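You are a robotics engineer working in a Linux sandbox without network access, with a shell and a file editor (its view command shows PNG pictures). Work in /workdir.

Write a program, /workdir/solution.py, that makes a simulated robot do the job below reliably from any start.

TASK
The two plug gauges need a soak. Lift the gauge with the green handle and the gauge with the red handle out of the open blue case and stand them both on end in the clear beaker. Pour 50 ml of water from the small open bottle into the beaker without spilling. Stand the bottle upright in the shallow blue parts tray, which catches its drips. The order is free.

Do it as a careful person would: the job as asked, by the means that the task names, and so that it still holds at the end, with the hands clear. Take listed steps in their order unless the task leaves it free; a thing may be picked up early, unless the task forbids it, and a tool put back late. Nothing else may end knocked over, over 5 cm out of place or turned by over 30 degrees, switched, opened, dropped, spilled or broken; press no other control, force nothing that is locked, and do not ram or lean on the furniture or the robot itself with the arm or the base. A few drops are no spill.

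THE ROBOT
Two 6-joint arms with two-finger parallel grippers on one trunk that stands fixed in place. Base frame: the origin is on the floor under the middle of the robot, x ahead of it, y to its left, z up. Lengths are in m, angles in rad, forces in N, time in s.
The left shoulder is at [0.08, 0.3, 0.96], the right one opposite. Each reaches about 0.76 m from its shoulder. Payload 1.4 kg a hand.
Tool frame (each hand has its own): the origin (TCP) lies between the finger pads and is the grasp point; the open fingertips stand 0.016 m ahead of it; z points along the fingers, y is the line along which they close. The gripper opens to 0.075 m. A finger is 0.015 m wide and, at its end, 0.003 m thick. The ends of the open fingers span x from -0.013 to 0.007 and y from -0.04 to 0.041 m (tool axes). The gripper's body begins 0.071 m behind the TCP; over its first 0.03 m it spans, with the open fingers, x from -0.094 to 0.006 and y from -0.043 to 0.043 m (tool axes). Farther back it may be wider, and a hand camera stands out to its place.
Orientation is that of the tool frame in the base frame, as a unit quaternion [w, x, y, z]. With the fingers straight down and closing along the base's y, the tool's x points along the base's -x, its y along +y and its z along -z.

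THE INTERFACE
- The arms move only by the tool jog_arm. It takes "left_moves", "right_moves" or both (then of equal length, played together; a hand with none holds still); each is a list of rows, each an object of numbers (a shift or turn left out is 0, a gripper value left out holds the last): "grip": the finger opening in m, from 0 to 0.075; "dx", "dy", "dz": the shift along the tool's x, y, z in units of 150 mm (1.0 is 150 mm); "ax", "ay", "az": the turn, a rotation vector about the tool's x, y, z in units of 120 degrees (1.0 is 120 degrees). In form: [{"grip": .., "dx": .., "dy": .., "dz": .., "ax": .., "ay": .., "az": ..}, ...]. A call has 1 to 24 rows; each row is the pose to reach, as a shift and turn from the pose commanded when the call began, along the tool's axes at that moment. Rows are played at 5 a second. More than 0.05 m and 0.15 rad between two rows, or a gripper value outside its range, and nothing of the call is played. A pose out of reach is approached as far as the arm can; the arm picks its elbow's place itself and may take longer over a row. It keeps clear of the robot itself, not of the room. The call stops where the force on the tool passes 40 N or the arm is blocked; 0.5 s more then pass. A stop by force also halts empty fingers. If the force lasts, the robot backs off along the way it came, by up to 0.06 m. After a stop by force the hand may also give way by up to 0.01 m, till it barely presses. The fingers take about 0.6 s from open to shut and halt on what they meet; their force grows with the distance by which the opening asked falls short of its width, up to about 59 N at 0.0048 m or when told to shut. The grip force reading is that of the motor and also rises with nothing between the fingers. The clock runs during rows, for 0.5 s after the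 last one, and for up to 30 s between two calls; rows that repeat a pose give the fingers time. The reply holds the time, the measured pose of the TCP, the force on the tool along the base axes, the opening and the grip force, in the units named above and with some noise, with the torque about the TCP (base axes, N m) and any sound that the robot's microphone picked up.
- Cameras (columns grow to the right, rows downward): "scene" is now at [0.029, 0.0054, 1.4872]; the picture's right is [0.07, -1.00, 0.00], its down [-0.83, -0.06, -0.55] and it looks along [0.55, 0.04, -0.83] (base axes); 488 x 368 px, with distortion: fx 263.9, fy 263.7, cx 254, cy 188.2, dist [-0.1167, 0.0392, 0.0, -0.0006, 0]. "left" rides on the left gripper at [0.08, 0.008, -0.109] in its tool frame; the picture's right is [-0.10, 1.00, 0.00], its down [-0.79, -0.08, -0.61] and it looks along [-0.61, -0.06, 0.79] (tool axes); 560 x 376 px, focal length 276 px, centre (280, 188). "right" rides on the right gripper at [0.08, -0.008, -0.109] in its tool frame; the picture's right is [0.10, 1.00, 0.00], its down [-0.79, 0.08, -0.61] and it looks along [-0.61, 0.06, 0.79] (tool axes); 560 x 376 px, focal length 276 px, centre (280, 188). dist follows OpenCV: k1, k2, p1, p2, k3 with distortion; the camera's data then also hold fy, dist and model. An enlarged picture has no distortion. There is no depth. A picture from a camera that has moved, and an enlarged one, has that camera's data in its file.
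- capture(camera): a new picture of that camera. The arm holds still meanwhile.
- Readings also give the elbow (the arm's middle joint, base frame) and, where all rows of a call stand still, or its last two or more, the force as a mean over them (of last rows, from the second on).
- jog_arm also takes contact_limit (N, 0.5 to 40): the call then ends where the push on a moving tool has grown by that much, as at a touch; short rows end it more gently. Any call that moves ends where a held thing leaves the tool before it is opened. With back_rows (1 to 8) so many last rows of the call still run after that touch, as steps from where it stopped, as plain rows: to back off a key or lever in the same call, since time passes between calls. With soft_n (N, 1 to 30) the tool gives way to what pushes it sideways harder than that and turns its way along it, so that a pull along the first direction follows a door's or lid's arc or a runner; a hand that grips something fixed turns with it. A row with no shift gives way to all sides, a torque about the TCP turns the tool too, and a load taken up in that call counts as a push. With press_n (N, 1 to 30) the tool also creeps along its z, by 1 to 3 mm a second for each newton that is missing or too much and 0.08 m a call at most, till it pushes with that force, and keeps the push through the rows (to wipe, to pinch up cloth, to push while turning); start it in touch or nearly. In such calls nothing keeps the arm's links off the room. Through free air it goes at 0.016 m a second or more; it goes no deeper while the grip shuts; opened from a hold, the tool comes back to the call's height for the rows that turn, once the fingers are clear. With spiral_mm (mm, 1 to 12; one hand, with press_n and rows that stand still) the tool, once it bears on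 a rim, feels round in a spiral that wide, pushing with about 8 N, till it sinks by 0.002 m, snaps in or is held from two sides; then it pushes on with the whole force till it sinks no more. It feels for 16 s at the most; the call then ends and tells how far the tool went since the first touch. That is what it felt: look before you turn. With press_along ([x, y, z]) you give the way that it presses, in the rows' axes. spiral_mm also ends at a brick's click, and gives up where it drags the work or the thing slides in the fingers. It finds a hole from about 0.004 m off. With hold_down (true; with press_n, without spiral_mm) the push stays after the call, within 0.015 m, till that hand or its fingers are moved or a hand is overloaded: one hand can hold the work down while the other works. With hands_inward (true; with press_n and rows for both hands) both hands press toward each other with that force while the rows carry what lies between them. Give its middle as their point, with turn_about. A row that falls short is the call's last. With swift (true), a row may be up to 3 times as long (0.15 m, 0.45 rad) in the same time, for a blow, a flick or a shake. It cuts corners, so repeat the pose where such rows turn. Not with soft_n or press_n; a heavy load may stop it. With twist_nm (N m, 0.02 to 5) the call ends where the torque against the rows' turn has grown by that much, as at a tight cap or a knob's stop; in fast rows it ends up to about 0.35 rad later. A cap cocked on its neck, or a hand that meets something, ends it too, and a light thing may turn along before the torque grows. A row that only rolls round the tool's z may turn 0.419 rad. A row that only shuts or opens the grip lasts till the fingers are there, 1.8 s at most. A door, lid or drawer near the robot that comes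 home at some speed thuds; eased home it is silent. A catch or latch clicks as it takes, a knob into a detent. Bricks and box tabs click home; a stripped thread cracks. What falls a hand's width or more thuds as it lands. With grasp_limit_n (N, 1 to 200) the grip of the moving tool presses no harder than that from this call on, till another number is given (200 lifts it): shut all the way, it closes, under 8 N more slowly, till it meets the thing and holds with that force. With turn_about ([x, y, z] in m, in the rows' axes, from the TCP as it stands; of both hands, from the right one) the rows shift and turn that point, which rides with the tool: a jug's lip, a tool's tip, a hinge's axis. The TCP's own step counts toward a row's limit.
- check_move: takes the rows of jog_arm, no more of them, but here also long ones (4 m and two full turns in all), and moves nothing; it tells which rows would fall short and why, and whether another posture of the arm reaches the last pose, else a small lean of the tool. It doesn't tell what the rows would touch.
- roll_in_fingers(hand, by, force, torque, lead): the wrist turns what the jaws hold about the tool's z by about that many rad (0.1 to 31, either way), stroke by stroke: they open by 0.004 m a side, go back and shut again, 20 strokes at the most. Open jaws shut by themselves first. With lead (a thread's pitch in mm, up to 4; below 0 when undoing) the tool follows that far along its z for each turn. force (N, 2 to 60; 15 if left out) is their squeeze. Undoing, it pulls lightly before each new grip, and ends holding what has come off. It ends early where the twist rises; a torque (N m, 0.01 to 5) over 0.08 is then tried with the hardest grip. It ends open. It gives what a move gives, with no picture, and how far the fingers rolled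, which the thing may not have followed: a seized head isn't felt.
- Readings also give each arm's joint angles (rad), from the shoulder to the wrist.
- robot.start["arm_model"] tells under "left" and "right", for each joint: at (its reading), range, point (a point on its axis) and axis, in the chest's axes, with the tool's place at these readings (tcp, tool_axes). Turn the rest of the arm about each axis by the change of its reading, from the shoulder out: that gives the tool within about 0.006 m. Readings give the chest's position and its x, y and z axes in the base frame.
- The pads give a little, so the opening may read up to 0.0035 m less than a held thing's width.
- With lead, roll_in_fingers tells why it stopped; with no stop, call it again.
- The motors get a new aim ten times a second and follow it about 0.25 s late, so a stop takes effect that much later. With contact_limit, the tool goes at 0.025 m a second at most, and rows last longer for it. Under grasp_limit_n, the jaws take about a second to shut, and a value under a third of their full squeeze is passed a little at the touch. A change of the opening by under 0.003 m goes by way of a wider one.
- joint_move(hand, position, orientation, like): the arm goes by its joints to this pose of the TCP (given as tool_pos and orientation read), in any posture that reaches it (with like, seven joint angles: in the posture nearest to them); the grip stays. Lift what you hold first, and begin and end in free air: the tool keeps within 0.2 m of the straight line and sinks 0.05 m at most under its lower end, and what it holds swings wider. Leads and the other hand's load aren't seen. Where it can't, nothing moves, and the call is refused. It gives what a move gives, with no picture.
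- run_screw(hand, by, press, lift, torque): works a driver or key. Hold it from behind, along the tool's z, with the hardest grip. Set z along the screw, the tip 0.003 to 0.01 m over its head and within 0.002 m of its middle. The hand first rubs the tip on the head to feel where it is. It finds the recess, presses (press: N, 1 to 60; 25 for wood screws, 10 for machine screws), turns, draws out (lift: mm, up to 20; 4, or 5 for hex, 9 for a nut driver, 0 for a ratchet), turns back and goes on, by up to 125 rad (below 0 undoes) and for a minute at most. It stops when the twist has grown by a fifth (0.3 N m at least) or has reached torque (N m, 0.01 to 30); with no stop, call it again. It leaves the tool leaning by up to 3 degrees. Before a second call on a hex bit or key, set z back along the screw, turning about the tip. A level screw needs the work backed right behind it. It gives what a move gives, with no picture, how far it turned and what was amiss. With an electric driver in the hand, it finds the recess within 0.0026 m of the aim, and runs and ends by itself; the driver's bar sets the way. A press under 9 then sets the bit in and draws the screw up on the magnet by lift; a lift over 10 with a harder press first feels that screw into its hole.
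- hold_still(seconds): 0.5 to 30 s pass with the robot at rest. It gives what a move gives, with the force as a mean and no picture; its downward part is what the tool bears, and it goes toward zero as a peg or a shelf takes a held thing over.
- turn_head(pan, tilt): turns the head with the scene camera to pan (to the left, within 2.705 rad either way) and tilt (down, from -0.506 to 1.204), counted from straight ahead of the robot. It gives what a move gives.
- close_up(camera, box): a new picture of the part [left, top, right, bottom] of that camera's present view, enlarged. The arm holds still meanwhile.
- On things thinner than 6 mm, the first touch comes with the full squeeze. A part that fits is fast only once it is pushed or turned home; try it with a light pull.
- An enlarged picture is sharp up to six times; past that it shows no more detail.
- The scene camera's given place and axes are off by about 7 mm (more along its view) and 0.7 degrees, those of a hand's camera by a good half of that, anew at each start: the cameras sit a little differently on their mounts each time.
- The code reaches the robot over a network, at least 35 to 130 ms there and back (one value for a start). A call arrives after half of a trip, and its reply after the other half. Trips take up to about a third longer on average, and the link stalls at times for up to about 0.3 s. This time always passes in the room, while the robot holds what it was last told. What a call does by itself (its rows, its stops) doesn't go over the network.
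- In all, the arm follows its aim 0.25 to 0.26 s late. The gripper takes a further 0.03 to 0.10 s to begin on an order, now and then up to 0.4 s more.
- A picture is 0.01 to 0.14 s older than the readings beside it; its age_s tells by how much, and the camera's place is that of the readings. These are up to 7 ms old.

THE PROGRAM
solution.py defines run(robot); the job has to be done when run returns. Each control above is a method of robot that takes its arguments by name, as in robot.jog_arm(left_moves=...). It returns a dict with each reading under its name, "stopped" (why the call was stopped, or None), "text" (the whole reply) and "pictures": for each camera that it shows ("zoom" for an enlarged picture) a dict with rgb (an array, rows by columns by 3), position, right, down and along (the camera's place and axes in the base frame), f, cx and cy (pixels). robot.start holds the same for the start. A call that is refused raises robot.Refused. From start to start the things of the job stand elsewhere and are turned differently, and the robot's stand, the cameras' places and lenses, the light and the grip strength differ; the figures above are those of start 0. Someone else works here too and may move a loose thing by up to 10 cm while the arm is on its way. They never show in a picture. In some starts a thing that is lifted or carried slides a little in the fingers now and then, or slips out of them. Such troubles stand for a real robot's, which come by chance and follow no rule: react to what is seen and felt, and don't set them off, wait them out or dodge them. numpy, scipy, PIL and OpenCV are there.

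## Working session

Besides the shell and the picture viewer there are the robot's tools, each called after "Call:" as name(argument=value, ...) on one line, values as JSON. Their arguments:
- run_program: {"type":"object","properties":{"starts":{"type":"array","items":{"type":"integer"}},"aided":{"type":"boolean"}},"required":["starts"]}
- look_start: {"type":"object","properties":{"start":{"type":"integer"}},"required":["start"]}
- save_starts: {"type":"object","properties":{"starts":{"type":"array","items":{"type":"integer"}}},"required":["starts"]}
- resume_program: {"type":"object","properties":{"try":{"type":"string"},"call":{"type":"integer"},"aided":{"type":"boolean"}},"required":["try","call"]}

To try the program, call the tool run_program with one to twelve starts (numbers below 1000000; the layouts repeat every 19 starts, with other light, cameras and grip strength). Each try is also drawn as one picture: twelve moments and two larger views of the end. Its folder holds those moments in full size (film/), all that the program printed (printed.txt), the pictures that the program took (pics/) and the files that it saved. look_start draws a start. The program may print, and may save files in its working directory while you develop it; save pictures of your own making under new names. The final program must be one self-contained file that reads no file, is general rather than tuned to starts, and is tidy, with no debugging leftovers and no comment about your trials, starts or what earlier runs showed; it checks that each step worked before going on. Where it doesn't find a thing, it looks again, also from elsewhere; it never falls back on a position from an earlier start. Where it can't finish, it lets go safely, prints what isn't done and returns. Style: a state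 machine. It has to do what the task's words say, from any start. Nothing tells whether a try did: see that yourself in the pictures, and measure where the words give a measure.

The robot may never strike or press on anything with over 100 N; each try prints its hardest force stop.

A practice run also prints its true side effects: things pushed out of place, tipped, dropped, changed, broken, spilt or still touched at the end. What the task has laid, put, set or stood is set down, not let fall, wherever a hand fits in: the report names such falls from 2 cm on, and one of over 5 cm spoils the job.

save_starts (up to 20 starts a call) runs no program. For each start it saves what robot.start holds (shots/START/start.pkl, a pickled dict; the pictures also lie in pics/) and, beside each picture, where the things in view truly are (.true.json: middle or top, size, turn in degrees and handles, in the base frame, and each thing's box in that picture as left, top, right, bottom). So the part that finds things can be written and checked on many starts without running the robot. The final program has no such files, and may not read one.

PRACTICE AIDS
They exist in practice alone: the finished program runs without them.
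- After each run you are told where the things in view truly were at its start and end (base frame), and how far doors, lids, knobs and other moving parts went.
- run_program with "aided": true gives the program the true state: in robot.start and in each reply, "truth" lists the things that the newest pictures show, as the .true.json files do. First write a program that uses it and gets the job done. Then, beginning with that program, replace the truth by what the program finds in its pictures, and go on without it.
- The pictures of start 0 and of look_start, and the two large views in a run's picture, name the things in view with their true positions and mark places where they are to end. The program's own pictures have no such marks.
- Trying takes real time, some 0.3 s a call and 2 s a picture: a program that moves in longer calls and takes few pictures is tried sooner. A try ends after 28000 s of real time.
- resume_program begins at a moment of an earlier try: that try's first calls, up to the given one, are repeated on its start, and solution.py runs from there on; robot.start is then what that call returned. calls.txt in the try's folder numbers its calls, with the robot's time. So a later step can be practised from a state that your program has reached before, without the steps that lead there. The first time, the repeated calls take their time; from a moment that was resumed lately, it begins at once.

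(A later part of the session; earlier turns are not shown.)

```bash
cd /workdir && cat src/p1_core.py
```

```text
"""Soak two plug gauges: pour 50 ml into the beaker, stand the bottle in the tray, stand the gauges in the beaker.

The left hand works the bottle and the right hand the gauges. The head camera finds things roughly and reads the
water level; each hand's own camera guides that hand, because the arms are soft and their readings are a little off.
Lengths are in m; angles are in rad, except headings, pitches and slants, which are in degrees.
"""
import itertools
import math
from collections import Counter, namedtuple

import cv2
import numpy as np
from scipy import ndimage
from scipy.optimize import least_squares
from scipy.spatial.transform import Rotation

# Sizes of the workplace and its things.
BENCH_Z = 0.88
BEAKER_RADIUS, BEAKER_BORE, BEAKER_HEIGHT, BEAKER_FLOOR = 0.036, 0.033, 0.095, 0.003
BOTTLE_RADIUS, BOTTLE_HEIGHT, MOUTH_RADIUS = 0.0245, 0.14, 0.011
TRAY_SIZE, TRAY_FLOOR = (0.15, 0.11, 0.018), 0.004
CASE_SIZE, CASE_FLOOR, LID_OPEN = (0.13, 0.164, 0.028), 0.0035, 105
LID_SIZE, LABEL_SPAN = (0.012, 0.164, 0.132), (0.051, 0.090)
FOOT_RING, RIM = (0.0219, 0.0265, 0.001), (0.0337, 0.0354, 0.094)  # inner radius, outer radius, height
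SPOUT_LENGTH, SPOUT_ARC = 0.0035, 29
CASE_WALLS = [((x, 0, 0.014), (0.005, 0.164, 0.028)) for x in (-0.0625, 0.0625)] + [((-0.072, 0.02, 0.023), (0.02, 0.02, 0.046))]
CASE_WALLS += [((0, y, 0.014), (0.13, 0.005, 0.028)) for y in (-0.0795, 0.0795)]
WATER_INDEX = 1.333
WORK_AREA = (0.28, 0.74), (-0.5, 0.55)
CONTROLS_Y = 0.49  # the belt's controls stand on the bench somewhere left of this
GAUGE_LENGTH, HANDLE_LENGTH, HANDLE_FLATS, HANDLE_RADIUS, STEEL_RADIUS = 0.08, 0.054, 0.013, 0.0072, 0.005

# The gripper in its tool frame: rows of (z, x of the finger's slanted edge, finger thickness).
FINGER = np.array([(0.016, -0.003, 0.003), (0.004, -0.014, 0.005), (-0.0085, -0.0255, 0.007), (-0.029, -0.046, 0.012),
                   (-0.041, -0.060, 0.016), (-0.047, -0.077, 0.018), (-0.053, -0.094, 0.020), (-0.095, -0.094, 0.022)])
FINGER_BACK, TIP_ROUNDING = 0.0065, 0.0045
HAND_CAMERA = np.array([0.08, 0.0, -0.109])
WIDE_OPEN = 0.075
UP = np.array([0.0, 0.0, 1.0])


class Setback(Exception):
    """A step did not work out."""


# ---------------------------------------------------------------------------------------------------------- geometry

Pose = namedtuple("Pose", "p R")
NO_ERROR = Pose(np.zeros(3), np.eye(3))


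def unit(v):
    return np.asarray(v, float) / np.linalg.norm(v)


def turn(vector):
    return cv2.Rodrigues(np.asarray(vector, float))[0]


def turn_vector(matrix):
    return Rotation.from_matrix(matrix).as_rotvec()


def turn_about(axis, degrees):
    return turn(unit(axis) * math.radians(degrees))


def turn_between(a, b):
    """The least rotation that takes direction a to direction b."""
    axis = np.cross(unit(a), unit(b))
    return turn(axis / max(np.linalg.norm(axis), 1e-9) * math.atan2(np.linalg.norm(axis), unit(a) @ unit(b)))


def level(degrees):
    """The level unit vector of a heading."""
    return np.array([math.cos(math.radians(degrees)), math.sin(math.radians(degrees)), 0.0])


def heading_of(v):
    return math.degrees(math.atan2(v[1], v[0]))


def flat_distance(a, b):
    return math.hypot(a[0] - b[0], a[1] - b[1])


def pointing(heading, pitch):
    """Tool axes with the fingers along a heading, pitched down, and the hand camera underneath."""
    side = level(heading + 90)
    z = turn_about(side, pitch) @ level(heading)
    return np.column_stack([np.cross(side, z), side, z])


def shifted(pose, shift):
    return Pose(pose.p + shift, pose.R)


def placed(points, pose):
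    return np.asarray(points) @ pose.R.T + pose.p


def relative(points, pose):
    return (np.asarray(points) - pose.p) @ pose.R


def composed(frame, pose):
    return Pose(placed(pose.p, frame), frame.R @ pose.R)


def seen_from(frame, pose):
    return Pose(relative(pose.p, frame), frame.R.T @ pose.R)


def angle_between(a, b):
    return math.degrees(math.acos(np.clip(unit(a) @ unit(b), -1, 1)))


def circle(radius, z=0.0, count=36):
    a = np.linspace(0, 2 * math.pi, count, endpoint=False)
    return np.column_stack([radius * np.cos(a), radius * np.sin(a), np.full(count, z)])


def gripper_points(gap, across=3):
    """Points on the fingers, the body, the wrist and the hand camera, in the tool frame."""
    points = []
    for z in np.linspace(FINGER[0, 0], FINGER[-1, 0], 24):
        edge, thick = (np.interp(-z, -FINGER[:, 0], FINGER[:, k]) for k in (1, 2))
        points += itertools.product(np.linspace(FINGER_BACK, edge, 5), np.linspace(-1, 1, across) * (gap / 2 + thick), [z])
    points += itertools.product(np.linspace(FINGER_BACK, -0.094, 5), (-0.043, 0.043), (-0.071, -0.101))
    for z in np.linspace(-0.1, -0.2, 5):
        points += list(circle(0.034, z, 10) + [-0.044, 0, 0])
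    points += itertools.product((0.03, 0.055, 0.08, 0.108), (-0.022, 0.022), (-0.105, -0.135))
    return np.array(points)


def depth_out(beyond):
    """The distance from a body, negative inside it, given how far a point lies beyond each of its square faces."""
    return np.linalg.norm(np.maximum(beyond, 0), axis=-1) + np.minimum(beyond.max(axis=-1), 0)


class Obstacles:
    """Upright cylinders and boxes that a hand has to keep clear of."""

    def __init__(self):
        self.cylinders, self.boxes = [], []

    def add_cylinder(self, foot, radius, height):
        self.cylinders.append((foot, radius, height))

    def add_box(self, pose, size):
        self.boxes.append((pose, np.array(size) / 2))

    def clearance(self, points):
        """The least distance of the points from any obstacle, negative inside one."""
        beyond = [np.column_stack([np.hypot(*(points - foot)[:, :2].T) - radius, points[:, 2] - foot[2] - height])
                  for foot, radius, height in self.cylinders]
        beyond += [np.abs(relative(points, pose)) - half for pose, half in self.boxes]
        return min((depth_out(d).min() for d in beyond), default=1.0)


# -------------------------------------------------------------------------------------------------------------- arms

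JOINTS = [0, 1, 3, 4, 5, 6]


class Kinematics:
    """Forward and inverse kinematics of one arm, from the robot's own arm model."""

    MARGIN = np.array([0.05, 0.05, 0.2, 0.05, 0.1, 0.05])
    AMPLE = np.array([0.15, 0.15, 0.85, 0.15, 0.3, 0.15])
    EXACT = 2e-4

    def __init__(self, model, chest):
        self.zero = np.array(model["at"])[JOINTS]
        self.axes = np.array([unit(model["axis"][j]) for j in JOINTS])
        self.points = np.array(model["point"])[JOINTS] + chest
        self.low, self.high = np.array(model["range"])[JOINTS].T
        self.tool = Pose(np.array(model["tcp"]) + chest, Rotation.from_matrix(np.array(model["tool_axes"]).T).as_matrix())

    def chain(self, q):
        R, t, axes, points = np.eye(3), np.zeros(3), [], []
        for axis, point, angle in zip(self.axes, self.points, q - self.zero):
            axes.append(R @ axis)
            points.append(R @ point + t)
            step = turn(axis * angle)
            t, R = t + R @ (point - step @ point), R @ step
        return Pose(R @ self.tool.p + t, R @ self.tool.R), np.array(axes), np.array(points)

    def pose(self, q):
        return self.chain(q)[0]

    def descend(self, goal, q):
        """From a posture toward a pose. Returns how far the pose is still missed, and the posture."""
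        low, high, best = self.low + self.MARGIN, self.high - self.MARGIN, (math.inf, q)
        for _ in range(40):
            pose, axes, points = self.chain(q)
            error = np.r_[goal.p - pose.p, 0.2 * cv2.Rodrigues(goal.R @ pose.R.T)[0].ravel()]
            miss, last = np.linalg.norm(error), best[0]
            best = (miss, q) if miss < last else best
            if miss < self.EXACT or abs(miss - last) < 1e-5:
                break
            jacobian = np.r_[np.cross(axes, pose.p - points).T, 0.2 * axes.T]
            for _ in range(2):
                step = jacobian.T @ np.linalg.solve(jacobian @ jacobian.T + (1e-5 + 0.02 * miss) * np.eye(6), error)
                jacobian[:, ((q <= low) & (step < 0)) | ((q >= high) & (step > 0))] = 0
            q = np.clip(q + step / max(1, np.abs(step).max() / 0.5), low, high)
        return best

    def steer(self, point, q):
        """A posture changed in its shoulder and elbow alone, so that the tool comes to a point."""
        for _ in range(4):
            pose, axes, points = self.chain(q)
            jacobian = np.cross(axes, pose.p - points).T * [1, 1, 1, 0, 0, 0]
            step = jacobian.T @ np.linalg.solve(jacobian @ jacobian.T + 1e-4 * np.eye(3), point - pose.p)
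            q = np.clip(q + step, self.low + self.MARGIN, self.high - self.MARGIN)
        return q

    def solve(self, goal, near=None, within=EXACT):
        """Joint angles for a pose, continuing from `near` if given; None if it is out of reach."""
        seeds = [near] if near is not None else [np.array([0, 0.4, 1.6, 0.5, 1.57, roll]) for roll in (0, 1.5, -1.5)]
        return next((q for miss, q in (self.descend(goal, seed) for seed in seeds) if miss < within), None)

    def ease(self, *poses):
        """How far the joints stay from their ends over some neighbouring poses: 1 is ample, below 0 is out of reach."""
        q, least = None, 1.0
        for pose in poses:
            q = self.solve(pose, q)
            if q is None:
                return -1.0
            least = min(least, *(np.minimum(q - self.low, self.high - q) - self.MARGIN) / (self.AMPLE - self.MARGIN))
        return least


class Link:
    """The robot, with its newest readings."""

    def __init__(self, robot):
        self.robot, self.readings = robot, robot.start

    def call(self, name, **arguments):
        try:
            reply = getattr(self.robot, name)(**arguments)
        except self.robot.Refused as refusal:
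            raise Setback(f"{name} was refused: {refusal}") from refusal
        if "left_tool_pos" in reply:
            self.readings = reply
        return reply

    def wait(self, seconds):
        self.call("hold_still", seconds=seconds)


class Arm:
    """One arm. It keeps track of the commanded pose and leads each soft joint by its friction and its load."""

    FRICTION = np.array([0.003, 0.010, 0.010, 0.008, 0.006, 0.004])
    MOST_TRIM = 0.045
    RAISE = np.array([0, -1.0, -0.5, 0.3, 0, 0])

    def __init__(self, link, side):
        self.link, self.side = link, side
        self.kinematics = Kinematics(link.robot.start["arm_model"][side], np.array(link.robot.start["chest position"]))
        self.base = self.kinematics.points[0]
        self.camera = Camera(link, side, self)
        self.error = NO_ERROR
        self.resume()

    def resume(self):
        """Take up from where the arm stands."""
        self.aim, self.goal_q = self.read_pose, self.q
        self.trim, self.way = np.zeros(6), np.zeros(6)

    def reading(self, name):
        return self.link.readings[f"{self.side}_{name}"]

    def corrected(self, pose):
        """Where the tool truly is at a reading, as far as `error` is known."""
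        return Pose(pose.p + self.error.p, self.error.R @ pose.R)

    def as_read(self, pose):
        return Pose(pose.p - self.error.p, self.error.R.T @ pose.R)

    @property
    def read_pose(self):
        w, x, y, z = self.reading("orientation")
        return Pose(np.array(self.reading("tool_pos")), Rotation.from_quat([x, y, z, w]).as_matrix())

    @property
    def pose(self):
        return self.corrected(self.read_pose)

    @property
    def goal(self):
        return self.corrected(self.kinematics.pose(self.goal_q))

    @property
    def q(self):
        return np.array(self.reading("joint angles"))[JOINTS]

    @property
    def gap(self):
        return self.reading("finger_gap")

    def bearing(self, point):
        return heading_of(point - self.base)

    def ease(self, *poses):
        return self.kinematics.ease(*map(self.as_read, poses))

    def limbs(self, q):
        """Points round the upper arm and round the forearm in a posture."""
        shoulder, elbow, wrist = self.kinematics.chain(q)[2][1:4]
        return [np.concatenate([end + circle(radius, 0, 12) @ turn_between(UP, b - a).T for end in (a, b)])
                for a, b, radius in ((shoulder, elbow, 0.05), (elbow, wrist, 0.03))]

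    def learn_error(self, point, way, true_point, true_way):
        """Correct the readings, by which a point and a direction that are tied to the tool seem to be elsewhere."""
        swing, tool = turn_between(way, true_way), self.pose.p
        self.error = Pose(self.error.p + true_point + swing @ (tool - point) - tool, swing @ self.error.R)

    def play(self, postures, grip=None):
        """Send joint postures as rows, one row each."""
        kin = self.kinematics
        for first in range(0, len(postures), 24):
            rows = []
            for q in postures[first:first + 24]:
                self.way = np.clip(self.way + (q - self.goal_q) / 0.003, -1, 1)
                self.goal_q = q
                aim = kin.pose(np.clip(q + self.FRICTION * self.way + self.trim, kin.low + 0.02, kin.high - 0.02))
                move = np.r_[relative(aim.p, self.aim) / 0.15, turn_vector(self.aim.R.T @ aim.R) / math.radians(120)]
                rows.append(dict(zip(("dx", "dy", "dz", "ax", "ay", "az"), move.tolist())))
                if grip is not None:
                    rows[-1]["grip"] = grip
            try:
                reply = self.link.call("jog_arm", **{f"{self.side}_moves": rows})
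                if reply["stopped"] or "out of reach" in reply["text"]:
                    raise Setback(f"the {self.side} arm stopped short: {reply['stopped'] or 'out of reach'}")
            except Setback:
                self.resume()
                raise
            self.aim = aim

    def move(self, *poses, step=0.025, swing=0.08, grip=None):
        """Go through the poses in straight lines, by at most `step` and `swing` a row."""
        start, q, postures = self.goal, self.goal_q, []
        for end in poses:
            rotation = turn_vector(start.R.T @ end.R)
            count = math.ceil(max(np.linalg.norm(end.p - start.p) / step, np.linalg.norm(rotation) / swing, 1))
            for part in np.arange(1, count + 1) / count:
                pose = Pose(start.p + (end.p - start.p) * part, start.R @ turn(rotation * part))
                q = self.kinematics.solve(self.as_read(pose), q, within=0.01)
                if q is None:
                    raise Setback(f"a pose is out of the {self.side} arm's reach")
                postures.append(q)
            start = end
        self.play(postures, grip)

    def arcs(self, end):
        """Ever higher swings by the joints to a posture."""
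        kin, share = self.kinematics, np.linspace(0, 1, 120)
        for height in (0, 0.1, 0.2, 0.35, 0.5):
            way = self.goal_q + np.outer(share, end - self.goal_q) + np.outer(np.sin(math.pi * share), height * self.RAISE)
            yield np.clip(way, kin.low + kin.MARGIN, kin.high - kin.MARGIN)

    def low_ways(self, end, turn_first):
        """Ever higher ways to a posture on which the tool keeps over the straight line and turns at one end of it."""
        kin, share = self.kinematics, np.linspace(0, 1, 120)
        start, goal = kin.pose(self.goal_q).p, kin.pose(end).p
        shift, twist = ((0.6, 1), (0, 0.7)) if turn_first else ((0, 0.35), (0.3, 1))
        swing = self.goal_q + np.outer(np.interp(share, twist, (0, 1)), end - self.goal_q)
        for slope, hump in ((1, 0), (0.85, 0), (0.7, 0.012), (0.6, 0.025), (0.4, 0.04)):
            climb = (0, slope) if goal[2] > start[2] else (1 - slope, 1)
            points = np.column_stack([np.interp(share, *axis) for axis in zip((shift, shift, climb), zip(start, goal))])
            points[:, 2] += np.interp(share, (0, 0.08, 0.85, 1), (0, hump, hump, 0))
            yield [kin.steer(point, q) for point, q in zip(points, swing)]

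    def travel(self, goal, obstacles, load=(), grip=None, turn_first=False):
        """Go by the joints to a pose, as high as the obstacles call for. A load goes slowly, low and straight if it can."""
        kin = self.kinematics
        end = kin.solve(self.as_read(goal))
        if end is None:
            raise Setback(f"a pose is out of the {self.side} arm's reach")
        body, tried = np.array([*gripper_points(max(self.gap, grip or 0)), *load]), []
        ways, step, leeway = self.arcs(end), 0.03, 0
        if len(load):
            ways, step, leeway = itertools.chain(self.low_ways(end, turn_first), ways), 0.02, 0.012
        for way in ways:
            poses = [kin.pose(q) for q in (*way[::4], end)]
            room = np.array([obstacles.clearance(placed(body, pose) + leeway * UP) for pose in poses])
            wanted = [room[k] + 0.15 * np.linalg.norm([pose.p - poses[k].p for pose in poses], axis=1) for k in (0, -1)]
            tried.append(((room - np.min(wanted, axis=0).clip(max=0.035)).min(), way))
            if tried[-1][0] > -0.004:
                break
        way = max(tried, key=lambda option: option[0])[1]
        poses = [kin.pose(q) for q in way]
        rows = np.cumsum([0] + [max(np.linalg.norm(b.p - a.p) / step, np.linalg.norm(turn_vector(a.R.T @ b.R)) / 0.1)
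                                for a, b in zip(poses, poses[1:])])
        self.play([way[min(np.searchsorted(rows, row), len(way) - 1)]
                   for row in np.linspace(0, rows[-1], math.ceil(rows[-1]) + 2)[1:]], grip)

    def rise(self, z):
        """Go straight up to a height, or as far as the arm reaches."""
        start = self.goal
        for lift in np.arange(z - start.p[2], 0.005, -0.02):
            if self.kinematics.solve(self.as_read(shifted(start, lift * UP)), self.goal_q) is not None:
                return self.move(shifted(start, lift * UP))

    def settle(self, within=0.002):
        """Trim the joints till the tool stands at its goal. Only for use in free air."""
        for _ in range(3):
            goal, pose = self.goal, self.pose
            if np.linalg.norm(goal.p - pose.p) < within and np.linalg.norm(turn_vector(goal.R.T @ pose.R)) < 8 * within:
                return
            short = self.goal_q - self.q
            short[np.abs(short) < 0.002] = 0
            self.trim = np.clip(self.trim + short, -self.MOST_TRIM, self.MOST_TRIM)
            self.way = np.where(short == 0, self.way, np.sign(short))
            self.play([self.goal_q])

    def creep(self, *poses):
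        """Go slowly through the poses; each leg makes up for the lag that the leg before it ended with."""
        for pose in poses:
            self.move(shifted(pose, np.clip(self.goal.p - self.pose.p, -0.015, 0.015)), step=0.005)

    def lower_till_touch(self, depth, step=0.003):
        """Feel down by at most `depth`; the tool has touched where it stops following. Returns whether it has."""
        heights, lag = [self.pose.p[2]] * 2, self.pose.p[2] - self.goal.p[2]
        for _ in range(math.ceil(depth / step)):
            self.move(shifted(self.goal, -step * UP), step=step)
            heights.append(self.pose.p[2])
            behind = heights[-1] - self.goal.p[2] - lag
            if behind > 0.014 or behind > 0.0065 and heights[-3] - heights[-1] < 0.7 * step:
                return True
        return False

    def set_gap(self, gap):
        self.link.call("jog_arm", **{f"{self.side}_moves": [{"grip": gap}]})

    def squeeze(self, force):
        self.link.call("jog_arm", **{f"{self.side}_moves": [{"grip": 0}] * 3}, grasp_limit_n=force)
```

```bash
cd /workdir && cat src/p2_view.py src/p3_find.py | head -c 29500
```

```text
# ------------------------------------------------------------------------------------------------------------ seeing

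# Hue and its half width in degrees, and the least saturation.
COLOURS = {"label": (38, 13, 0.4), "faint label": (38, 15, 0.2), "red": (-5, 22, 0.27), "green": (143, 32, 0.27),
           "case": (216, 20, 0.3)}


def white_balanced(rgb):
    pixels = rgb[::4, ::4].reshape(-1, 3)
    most = pixels.max(axis=1)
    grey = pixels[(most > 60) & (most < 235) & (pixels.min(axis=1) > 0.7 * most)]
    return rgb if len(grey) < 300 else rgb / np.median(grey / grey.mean(axis=1, keepdims=True), axis=0)


class View:
    """One picture with the pose and the lens of its camera."""

    def __init__(self, picture):
        self.rgb = white_balanced(np.asarray(picture["rgb"], np.float32))
        self.size = np.array(self.rgb.shape[1::-1])
        axes = np.column_stack([picture["right"], picture["down"], picture["along"]])
        self.pose = Pose(np.array(picture["position"]), Rotation.from_matrix(axes).as_matrix())
        self.focal = np.array([picture["f"], picture.get("fy", picture["f"])], float)
        self.centre = np.array([picture["cx"], picture["cy"]]) - 0.5
        self.dist = np.array(picture.get("dist", np.zeros(5)), float)

    def bend(self, flat):
        k1, k2, p1, p2, k3 = self.dist
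        x, y = flat[..., 0], flat[..., 1]
        r2 = x * x + y * y
        scale = 1 + r2 * (k1 + r2 * (k2 + r2 * k3))
        return np.stack([x * scale + 2 * p1 * x * y + p2 * (r2 + 2 * x * x),
                         y * scale + 2 * p2 * x * y + p1 * (r2 + 2 * y * y)], axis=-1)

    def project(self, points):
        local = relative(points, self.pose)
        return self.bend(local[..., :2] / np.maximum(local[..., 2:], 1e-3)) * self.focal + self.centre

    def rays(self, pixels):
        """The directions of pixels, scaled to a depth of one."""
        bent = flat = (np.asarray(pixels, float) - self.centre) / self.focal
        for _ in range(8):
            flat = flat + bent - self.bend(flat)
        return np.concatenate([flat, np.ones_like(flat[..., :1])], axis=-1) @ self.pose.R.T

    def at_height(self, pixels, z):
        rays = self.rays(pixels)
        return self.pose.p + rays * (z - self.pose.p[2]) / rays[..., 2:]

    def shows(self, points, margin=0):
        pixels = self.project(points)
        return ((pixels >= margin) & (pixels <= self.size - 1 - margin)).all(axis=-1)

    def pixel_size(self, point):
        return relative(point, self.pose)[2] / self.focal[0]

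    def sample(self, image, points):
        return ndimage.map_coordinates(image, np.moveaxis(self.project(points)[..., ::-1], -1, 0), order=1, mode="nearest")

    def box_round(self, points):
        """The box for a close-up that shows all the points."""
        pixels = self.project(points)
        low, high = pixels.min(axis=0), pixels.max(axis=0)
        half = self.size / 2 * np.clip(((high - low) / self.size).max(), 1 / 6, 1)
        middle = np.clip((low + high) / 2, half, self.size - half)
        return [int(v) for v in (*(middle - half), *(middle + half))]

    def mask(self, *bodies):
        """The pixels that convex bodies cover."""
        mask = np.zeros(self.rgb.shape[:2], np.uint8)
        for points in bodies:
            ahead = np.linalg.norm(points - self.pose.p, axis=1) < 2 * relative(points, self.pose)[:, 2]
            if ahead.any():
                cv2.fillConvexPoly(mask, cv2.convexHull(np.rint(self.project(points[ahead])).astype(np.int32)), 1)
        return mask > 0

    def shade(self, blur=0.7):
        """The logarithm of the brightness, so that differences are contrasts."""
        return cv2.GaussianBlur(np.log(self.rgb.mean(axis=2) + 8), (0, 0), blur)

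    def dark_lines(self, widest):
        """The contrast of dark lines that are at most so many pixels wide."""
        width = 2 * int(widest / 2) + 3
        return np.minimum(cv2.morphologyEx(self.shade(0.5), cv2.MORPH_BLACKHAT, np.ones((width, width))), 0.3)

    def paint(self, colour):
        """How surely each pixel has one of the job's colours, from 0 to 1."""
        hue, sat, value = cv2.split(cv2.cvtColor(cv2.GaussianBlur(self.rgb, (0, 0), 0.6), cv2.COLOR_RGB2HSV))
        middle, width, least = COLOURS[colour]
        off = np.abs((hue - middle + 180) % 360 - 180)
        return np.clip(np.minimum.reduce([(width - off) / 12, (sat - least) / 0.2, (value - 22) / 16]) + 0.5, 0, 1)


class Camera:
    """The head's camera, or that of an arm's hand."""

    def __init__(self, link, name, arm=None):
        self.link, self.name, self.arm = link, name, arm
        self.misfit = np.zeros(3)
        self.wide = None

    def view(self, picture):
        view = View(picture)
        if self.arm is not None:
            view.pose = composed(self.arm.pose, shifted(seen_from(self.arm.read_pose, view.pose), self.misfit))
        return view

    def look(self):
        self.wide = self.view(self.link.call("capture", camera=self.name)["pictures"][self.name])
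        return self.wide

    def close_up(self, points):
        """An enlarged picture of some points; the camera must not have moved since its last look."""
        return self.view(self.link.call("close_up", camera=self.name, box=self.wide.box_round(points))["pictures"]["zoom"])


def likeness(before, now, region, hidden, play):
    """How alike the edges in a region of two views are, shifted by up to `play` pixels; 1 if too few of them show."""
    old, new = (np.dstack(np.gradient(view.shade())) for view in (before, now))
    seen = region & ~hidden
    if (old[seen] ** 2).sum() < 0.25 * (old[region] ** 2).sum() or not seen.any():
        return 1.0
    return max(unit(old[seen].ravel()) @ unit(np.roll(new, shift, (0, 1))[seen].ravel())
               for shift in itertools.product(range(-play, play + 1), repeat=2))


Fit = namedtuple("Fit", "pose share")


def blobs(mask, close=1):
    """The pixels of each patch of a mask, largest first."""
    labels, count = ndimage.label(cv2.morphologyEx(mask.astype(np.uint8), cv2.MORPH_CLOSE, np.ones((close, close))))
    patches = ndimage.value_indices(labels, ignore_value=0).values()
    return sorted((np.column_stack(p[::-1]).astype(np.float32) for p in patches if len(p[0]) > 12), key=len, reverse=True)


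def traced(view, pose, loop, count=80):
    """Evenly spread points of a model's closed loop, with their outward normals in the picture."""
    loop = np.r_[loop, loop[:1]]
    pixels = view.project(placed(loop, pose))
    sides = np.diff(pixels, axis=0)
    run = np.r_[0, np.cumsum(np.linalg.norm(sides, axis=1))]
    marks = (np.arange(count) + 0.5) / count * run[-1]
    normals = sides[np.searchsorted(run, marks) - 1] @ [[0, -1], [1, 0]]
    normals *= math.copysign(1, cv2.contourArea(pixels.astype(np.float32), oriented=True))
    points = np.column_stack([np.interp(marks, run, c) for c in loop.T])
    return np.c_[points, normals / np.linalg.norm(normals, axis=1, keepdims=True)]


def silhouette(*parts):
    """The outline of convex parts."""
    def outline(view, pose):
        hulls = [cv2.convexHull(view.project(placed(part, pose)).astype(np.float32), returnPoints=False) for part in parts]
        return np.concatenate([traced(view, pose, part[hull.ravel()]) for part, hull in zip(parts, hulls)])
    return outline


def tamed(misses):
    """Misses with the large ones made small, so that they can't rule a fit."""
    return np.sign(misses) * np.sqrt(np.log1p(misses ** 2))


def fit_outline(view, image, outline, pose, spread, reaches, least=0.25):
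    """Move a model from `pose` till its outline lies where the image falls off by at least `least`.

    `spread` is how far it may shift along and turn about its own axes, `reaches` are the search widths in pixels, and
    the result's share is the part of the outline that was met.
    """
    spread, change, share = np.array(spread, float), np.zeros(6), 0.0

    def moved(c):
        return Pose(pose.p + pose.R @ (c * spread)[:3], pose.R @ turn((c * spread)[3:]))

    for reach in reaches:
        points, normals = np.hsplit(outline(view, moved(change)), [3])
        pixels = view.project(placed(points, moved(change)))
        steps = np.arange(-reach - 3, reach + 3.1, 0.25)
        strips = pixels[:, None] + normals[:, None] * steps[:, None]
        values = ndimage.map_coordinates(image, [strips[..., 1], strips[..., 0]], order=1, mode="nearest")
        fall = -14 * ndimage.gaussian_filter1d(values, 4, axis=1, order=1, mode="nearest")
        fall[:, np.abs(steps) > reach] = 0
        best = np.argmax(fall * (1 - 0.4 * np.abs(steps) / reach), axis=1)
        peak = np.maximum(fall - 0.6 * fall[np.arange(len(best)), best, None], 0) * (np.abs(steps - steps[best, None]) < 2.5)
        offset = peak @ steps / np.maximum(peak.sum(axis=1), 1e-9)
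        met = (fall.max(axis=1) > least) & view.shows(placed(points, moved(change)), 2)
        if met.sum() < 10:
            return Fit(moved(change), 0.0)
        edges, scale = pixels + normals * offset[:, None], max(reach / 4, 0.5)

        def misses(c):
            return ((view.project(placed(points[met], moved(c))) - edges[met]) * normals[met]).sum(axis=1)

        change = least_squares(lambda c: np.r_[tamed(misses(c) / scale), c], change, max_nfev=15).x
        share = (np.abs(misses(change)) < 2 * scale).sum() / len(points)
    return Fit(moved(change), share)


# ------------------------------------------------------------------------------------------------------------ things

def corners(size, pose=Pose(np.zeros(3), np.eye(3))):
    return placed(np.array(list(itertools.product((-0.5, 0.5), repeat=3))) * size, pose)


def standing(point, yaw=0.0, z=BENCH_Z):
    return Pose(np.array([point[0], point[1], z]), turn_about(UP, yaw))


def on_bench(points):
    (x0, x1), (y0, y1) = WORK_AREA
    return (x0 < points[..., 0]) & (points[..., 0] < x1) & (y0 < points[..., 1]) & (points[..., 1] < y1)


def flat_box(view, pixels, z):
    """Middle, length, width and heading of a patch that lies level at a height."""
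    points = view.at_height(cv2.convexHull(pixels)[:, 0], z)
    (x, y), (a, b), angle = cv2.minAreaRect(points[:, :2].astype(np.float32))
    return np.array([x, y, z]), max(a, b), min(a, b), angle + (90 if a < b else 0)


def best_fit(fits):
    return max(fits, key=lambda fit: fit.share, default=Fit(None, 0.0))


def best_of(fits, least):
    """The pose of the best fit, or None if even that is poor."""
    best = best_fit(fits)
    return best.pose if best.share >= least else None


# Models. The bottle, the beaker, the tray and the case have their origin in the middle of their foot, with z up; x points
# to the case's hinge and the beaker's spout. A gauge has its origin in the middle of its handle, with x toward the steel.
TRAY = corners(TRAY_SIZE) + [0, 0, TRAY_SIZE[2] / 2]
CASE_BOX = Pose(np.array([0, 0, CASE_SIZE[2] / 2]), np.eye(3))
CASE_LID = Pose(np.array([0.087, 0, 0.091]), turn_about([0, 1, 0], LID_OPEN - 90))
HANDLE = np.array([(end * HANDLE_LENGTH / 2, y, z) for end in (-1, 1) for y, z, _ in circle(HANDLE_FLATS / 3 ** 0.5, 0, 6)])
GAUGE_JOINT, GAUGE_FOOT = np.array([HANDLE_LENGTH / 2, 0, 0]), np.array([GAUGE_LENGTH - HANDLE_LENGTH / 2, 0, 0])


def find_tray(view, case):
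    red, green, blue = cv2.split(np.log(cv2.GaussianBlur(view.rgb, (0, 0), 0.6) + 8))
    light = green - np.median(green)
    tint = np.clip(np.minimum.reduce([(green - red) / 0.12 - 0.35, (blue - green) / 0.05 + 2.5, light / 0.3 + 1]), 0, 1)
    fits = []
    for patch in blobs(tint > 0.5, 3):
        middle, length, width, yaw = flat_box(view, patch, BENCH_Z + TRAY_SIZE[2] / 2)
        if on_bench(middle) and 0.1 < length < 0.2 and 0.07 < width < 0.15 and flat_distance(middle, case.p) > 0.1:
            fits += [fit_outline(view, tint, silhouette(TRAY), standing(middle, yaw + extra), (0.02, 0.02, 0, 0, 0, 0.3), (6, 3))
                     for extra in (0, 90)]
    return best_of(fits, 0.55)


def find_case(view):
    paint, outline = view.paint("case"), silhouette(corners(CASE_SIZE, CASE_BOX), corners(LID_SIZE, CASE_LID))
    for patch in blobs(paint > 0.5, 3)[:3]:
        middle = view.at_height(patch.mean(axis=0), BENCH_Z + 0.05)
        if on_bench(middle) and len(patch) * view.pixel_size(middle) ** 2 > 0.012:
            guesses = [standing(middle - 0.04 * level(yaw), yaw) for yaw in range(0, 360, 30)]
            return best_of((fit_outline(view, paint, outline, guess, (0.03, 0.03, 0, 0, 0, 0.3), (12, 6, 3))
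                            for guess in guesses), 0.4)
    return None


def label_outline(view, pose):
    """The outline of the side of the bottle's label that faces the camera."""
    eye = relative(view.pose.p, pose)
    half = math.degrees(math.acos(min(BOTTLE_RADIUS / math.hypot(*eye[:2]), 0.9)))
    arc = np.array([BOTTLE_RADIUS * level(heading_of(eye) + a) for a in np.linspace(-half, half, 25)])
    return traced(view, pose, np.r_[arc + LABEL_SPAN[0] * UP, arc[::-1] + LABEL_SPAN[1] * UP])


def spot_bottles(view):
    """Places where a label's colour shows in a wide view."""
    patches = blobs(view.paint("faint label") > 0.5, 5)
    places = [(view.at_height(p.mean(axis=0), BENCH_Z + np.mean(LABEL_SPAN)), len(p)) for p in patches]
    return [standing(p + 0.01 * unit(p * [1, 1, 0])) for p, area in places if on_bench(p) and area * view.pixel_size(p) ** 2 > 2e-4]


def fit_standing_bottle(view, guess):
    return fit_outline(view, view.paint("faint label"), label_outline, guess, (0.02, 0.02, 0, 0, 0, 0), (24, 12, 6, 3))


def aimed_at(view, pose, point, patch):
    """A pose swung about the camera till a point of the model shows in the middle of a patch."""
    low, high = patch.min(axis=0), patch.max(axis=0)
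    swing = turn_between(placed(point, pose) - view.pose.p, view.rays((low + high) / 2))
    return Pose(view.pose.p + swing @ (pose.p - view.pose.p), swing @ pose.R)


def fit_near_bottle(view, guess, within):
    """The bottle in a hand's view, where its label shows within some distance of the guess."""
    paint, middle = view.paint("label"), np.array([0, 0, np.mean(LABEL_SPAN)])
    size = view.pixel_size(placed(middle, guess))
    guesses = [aimed_at(view, guess, middle, patch) for patch in blobs(paint > 0.5, 5) if len(patch) * size ** 2 > 4e-4]
    return best_of((fit_outline(view, paint, label_outline, g, (0.02, 0.02, 0.02, 0.015, 0.015, 0), (16, 10, 6, 3))
                    for g in guesses if np.linalg.norm(g.p - guess.p) < within), 0.45)


def fit_held_bottle(view, guess, slides):
    paint, spread = view.paint("label"), (0.003, 0.003, 0.012, 0, 0, 0)
    return best_fit(fit_outline(view, paint, label_outline, shifted(guess, -slid * guess.R[:, 2]), spread, (20, 10, 5, 3))
                    for slid in slides)


def steel_first(view, pose):
    """A gauge's pose with x toward the end where the shiny steel shows."""
    shade = view.shade()
    strip = np.array([[(HANDLE_LENGTH / 2 + x, y, 0) for y in np.linspace(-0.007, 0.007, 15)] for x in np.linspace(0.007, 0.019, 7)])
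    ways = [pose, Pose(pose.p, pose.R @ turn_about(UP, 180))]
    return max(ways, key=lambda way: np.median(np.abs(np.diff(view.sample(shade, placed(strip, way)), 2)).mean(axis=1)))


def spot_gauges(view, colour):
    """Poses of the patches that could be a gauge's handle lying down."""
    boxes = [flat_box(view, patch, BENCH_Z + 0.01) for patch in blobs(view.paint(colour) > 0.5, 2)]
    return [Pose(middle, turn_about(UP, yaw)) for middle, length, width, yaw in boxes
            if on_bench(middle) and 0.025 < length < 0.085 and width < 0.032]


def fit_lying_gauge(view, colour, guess):
    return fit_outline(view, view.paint(colour), silhouette(HANDLE), guess, (0.01, 0.01, 0, 0, 0, 0.1), (12, 6, 3, 3))


def band_outline(band, arc=180):
    """The outline of a level band, within some degrees of its side that is far from the camera."""
    inner, outer, height = band

    def outline(view, pose):
        marks = np.concatenate([traced(view, pose, circle(radius, height, 120), 60) * [1, 1, 1, side, side]
                                for radius, side in ((inner, -1), (outer, 1))])
        away = unit(-relative(view.pose.p, pose)[:2])
        return marks[marks[:, :2] @ away >= np.hypot(*marks[:, :2].T) * math.cos(math.radians(arc))]
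    return outline


def rim_outline(width):
    """The outline of the dark line of some width that runs along the beaker's rim and spout."""
    spout = SPOUT_LENGTH * np.clip(1 - np.abs((np.arange(0, 360, 3) + 180) % 360 - 180) / SPOUT_ARC, 0, 1) ** 1.5
    line = circle(np.mean(RIM[:2]) + spout, RIM[2], 120)

    def outline(view, pose):
        marks = traced(view, pose, line, 60)
        across = width / 2 * marks[:, 3:] @ view.pose.R[:, :2].T @ pose.R
        return np.concatenate([np.c_[marks[:, :3] + side * across, side * marks[:, 3:]] for side in (-1, 1)])
    return outline


def ring_scores(view, band, places, widest=0.008):
    """How well a dark band shows where `places` puts the points of a beaker, for each of its many choices."""
    inner, outer, height = band
    size = view.pixel_size(np.median(places(height * UP[None]), axis=0)[0])
    dark = cv2.GaussianBlur(view.dark_lines(widest / size), (0, 0), 0.0009 / size)
    on, *off = (view.sample(dark, places(circle((inner + outer) / 2 + beside, height))).mean(axis=1)
                for beside in (0, -0.007, 0.007))
    return on - np.mean(off, axis=0)


def spot_beakers(view):
    """The likeliest places of the beaker in a wide view: it shows as a dark ring in its foot and a dark rim."""
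    grid = np.stack(np.meshgrid(*(np.arange(*span, 0.003) for span in WORK_AREA), [BENCH_Z]), axis=-1).reshape(-1, 3)
    scores = ring_scores(view, FOOT_RING, lambda points: grid[:, None] + points)
    grid, scores = grid[np.argsort(scores)[-1500:]], np.sort(scores)[-1500:]
    scores += ring_scores(view, RIM, lambda points: grid[:, None] + points)
    places = []
    for place in grid[np.argsort(-scores)]:
        if len(places) < 3 and all(flat_distance(place, other) > 0.03 for other in places):
            places.append(place)
    return [standing(place) for place in places]


def refit_rim(view, guess):
    """The beaker as its rim shows it from afar, from a close guess."""
    outline = rim_outline(RIM[1] - RIM[0])
    pose, share = fit_outline(view, -view.shade(), outline, guess, (0.008, 0.008, 0.008, 0, 0, 0.3), (7, 4, 3), 0.12)
    middle = view.at_height(view.project(pose.p + RIM[2] * UP), BENCH_Z + RIM[2])
    return Fit(standing(middle, heading_of(pose.R[:, 0])), share)


def fit_rim(view, guess):
    place = fit_outline(view, -view.shade(), band_outline(RIM), guess, (0.01, 0.01, 0, 0, 0, 0), (14, 7), 0.12).pose.p
    return best_fit(refit_rim(view, standing(place, yaw)) for yaw in range(0, 360, 30))


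def refraction(view, beaker):
    """How far the beaker's foot ring seems to shift, away from the camera, for each ml of water."""
    sight = unit(beaker.p - view.pose.p)
    sine = math.hypot(*sight[:2])
    slope = math.tan(math.asin(sine)) - math.tan(math.asin(sine / WATER_INDEX))
    return unit(sight * [1, 1, 0]) * slope * 1e-6 / (math.pi * BEAKER_BORE ** 2)


def fit_foot_ring(view, guess):
    """The foot ring as it seems to lie, without its near side, which water may hide."""
    return fit_outline(view, -view.shade(), band_outline(FOOT_RING, 125), guess, (0.004, 0.004, 0, 0, 0, 0), (9, 5, 3, 3), 0.08)


def spot_near_beaker(view, guess, band, widest, degrees):
    """The guess swung about a hand's camera, by some degrees at most, till a band of the beaker meets the picture's."""
    angles = np.radians(np.linspace(-degrees, degrees, 111))
    swings = Rotation.from_rotvec([view.pose.R @ (a, b, 0) for a in angles for b in angles]).as_matrix()
    eye = view.pose.p
    scores = ring_scores(view, band, lambda points: eye + (placed(points, guess) - eye) @ swings.transpose(0, 2, 1), widest)
    swing = swings[np.argmax(scores)]
    return Pose(eye + swing @ (guess.p - eye), swing @ guess.R)


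def fit_near_rim(view, guess):
    """The beaker in the view of a hand that looks at its mouth from the side."""
    dark = view.dark_lines(0.003 / view.pixel_size(guess.p))
    return fit_outline(view, dark, rim_outline(0.0008), guess, (0.015, 0.015, 0.015, 0.04, 0.04, 0.2), (20, 10, 6, 4, 4), 0.1)


def fit_near_foot(view, guess):
    """The dry beaker in a hand's view. Seen flatly through the glass, its foot ring seems a little smaller."""
    scale = min(1 - 0.0026 * (angle_between(view.pose.p - guess.p, guess.R[:, 2]) - 43), 1)
    band = np.multiply(FOOT_RING, scale)
    return fit_outline(view, -view.shade(1.0), band_outline(band), guess, (0.015, 0.015, 0.015, 0.05, 0.05, 0), (10, 6, 4, 4), 0.08)


def fit_near_gauge(view, colour, guess, within):
    """A lying gauge in a hand's view, where its handle shows within some distance of the guess."""
    paint, size, fits = view.paint(colour), view.pixel_size(guess.p), []
    for patch in blobs(paint > 0.5, 3):
        middle, length, width, yaw = flat_box(view, patch, guess.p[2])
        if 2e-4 < len(patch) * size ** 2 < 2e-3 and flat_distance(middle, guess.p) < within:
            yaw += 180 * (level(yaw) @ guess.R[:, 0] < 0)
            pose = aimed_at(view, Pose(guess.p, turn_about(UP, yaw)), np.zeros(3), patch)
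            fits.append(fit_outline(view, paint, silhouette(HANDLE), pose, (0.015, 0.015, 0.015, 0.2, 0.04, 0.1), (14, 8, 4, 3)))
    return best_of(fits, 0.6)


def fit_fingertips(views, gaps, tool):
    """The tool's pose as the fingertips show it in two views that differ only in the gap."""
    tips = [np.array([(x, side * (gap / 2 + y), z - TIP_ROUNDING) for z, edge, thick in FINGER[:4]
                      for x in (edge, FINGER_BACK) for y in (0, thick)]) for side in (-1, 1) for gap in gaps]

    def outline(view, pose):
        marks = silhouette(*tips)(view, pose)
        return marks[marks[:, 2] > -0.02]
    change = views[0].shade() - views[1].shade()
    change = np.abs(change - np.median(change))
    guesses = [shifted(tool, tool.R @ (x, y, 0)) for x in (-0.006, 0, 0.006) for y in (-0.005, 0, 0.005)]
    return best_of((fit_outline(views[0], change, outline, guess, (0.005, 0.005, 0.005, 0, 0, 0), (10, 6, 3, 2), 0.15)
                    for guess in guesses), 0.4)


def fit_held_gauge(view, colour, guess):
    paint = view.paint(colour)
    return max((fit_outline(view, paint, silhouette(HANDLE), shifted(guess, slid * guess.R[:, 0]),
                            (0.006, 0, 0.001, 0, 0.02, 0), (16, 8, 4, 3)) for slid in (0, 0.008, -0.008)), key=lambda fit: fit.share)


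def lower_handle(view, pose):
    marks = silhouette(HANDLE)(view, pose)
    return marks[marks[:, 0] > -0.008]


def spot_held_gauge(bare, view, colour, guess, within):
    """Fit a held gauge in the view of a camera that stands still; the fit says nothing about its distance.

    The gauge shows as a change from the bare view: a coloured handle that ends in lighter steel.
    """
    rays = view.rays(np.dstack(np.meshgrid(*map(np.arange, view.size))))
    before = np.dstack([bare.sample(channel, view.pose.p + rays) for channel in cv2.split(bare.rgb)])
    change = cv2.GaussianBlur(np.log((view.rgb + 8) / (before + 8)), (0, 0), 1.2)
    change = np.minimum(np.abs(change - np.median(change, axis=(0, 1))).max(axis=2) / 0.3, 1)
    joint, down = placed(GAUGE_JOINT, guess), guess.R[:, 0]
    side, sight = unit(np.cross(down, joint - view.pose.p)), turn_between(UP, joint - view.pose.p)
    shifts = np.array(list(itertools.product(np.arange(-within, within, 0.0008), repeat=2))) @ sight[:, :2].T

    def mean(image, alongs, besides):
        points = [joint + along * down + beside * side for along, beside in itertools.product(alongs, besides)]
        return view.sample(image, shifts[:, None] + points).mean(axis=1)

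    handle, steel = (np.linspace(-0.02, -0.004, 4), (-0.005, 0, 0.005)), (np.linspace(0.009, 0.027, 5), (-0.003, 0, 0.003))
    around = (handle[0], (-0.0095, 0.0095)), (steel[0], (-0.0075, 0.0075)), ((0.035, 0.039), steel[1])
    paint, shade = view.paint(colour), view.shade(1.2)
    scores = mean(change, *handle) + mean(change, *steel) - 2 * np.mean([mean(change, *part) for part in around], axis=0)
    scores += mean(paint, *handle) - mean(paint, *steel) + np.clip(mean(shade, *steel) - mean(shade, *handle), 0, 0.7)
    guess = shifted(guess, shifts[np.argmax(scores)])
    return fit_outline(view, paint * change, lower_handle, guess, (0.004, 0.004, 0.004, 0, 0.07, 0.07), (10, 6, 4, 3))


def cross_sights(views, gauges):
    """The place of a gauge's joint and its direction, from its poses in two views, and how far the views disagree."""
    rays = [unit(placed(GAUGE_JOINT, gauge) - view.pose.p) for view, gauge in zip(views, gauges)]
    across = [np.eye(3) - np.outer(ray, ray) for ray in rays]
    joint = np.linalg.solve(sum(across), sum(part @ view.pose.p for part, view in zip(across, views)))
    way = unit(np.cross(*(np.cross(ray, gauge.R[:, 0]) for ray, gauge in zip(rays, gauges))))
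    return joint, way * np.sign(-way[2]), 2 * np.linalg.norm(across[0] @ (joint - views[0].pose.p))


def find_standing_gauge(view, colour, beaker, likely_foot):
    """The pose of a gauge that stands on the beaker's floor, upright or leaning on the wall, if its handle shows there."""
    paint = cv2.GaussianBlur(view.paint(colour), (0, 0), 0.003 / view.pixel_size(beaker.p))
    feet = np.concatenate([circle(r, BEAKER_FLOOR + 0.001, 1 + int(r / 0.0003)) for r in np.arange(0, 0.029, 0.002)])
    wall = circle(BEAKER_BORE - HANDLE_RADIUS, 0, 48)
    leaning = np.repeat(feet[::3], len(wall), axis=0)
    feet, tops = np.r_[feet, leaning], np.r_[feet, np.tile(wall, (len(feet[::3]), 1))]
    tops[:, 2] = feet[:, 2] + np.sqrt(GAUGE_LENGTH ** 2 - ((tops - feet)[:, :2] ** 2).sum(axis=1))
    down = (feet - tops) / GAUGE_LENGTH
    on, off = (view.sample(paint, beaker.p + tops[:, None] + down[:, None] * np.array(marks)[:, None]).mean(axis=1)
               for marks in (np.linspace(0.002, HANDLE_LENGTH - 0.002, 8), [-0.011, HANDLE_LENGTH + 0.011]))
    shown = on - 0.4 * off
    slid = np.hypot(*(feet + tops)[:, :2].T) + 0.005  # a leaning gauge's foot tends to slide to the opposite wall
    odds = np.where(down[:, 2] < -0.9999, 0.015 - np.hypot(*(feet - likely_foot)[:, :2].T), -slid / 2)
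    best = np.argmax(shown + 4 * odds)
    if shown[best] < 0.45:
        return None
    return Pose(beaker.p + tops[best] + down[best] * HANDLE_LENGTH / 2, turn_between([1, 0, 0], down[best]))
```

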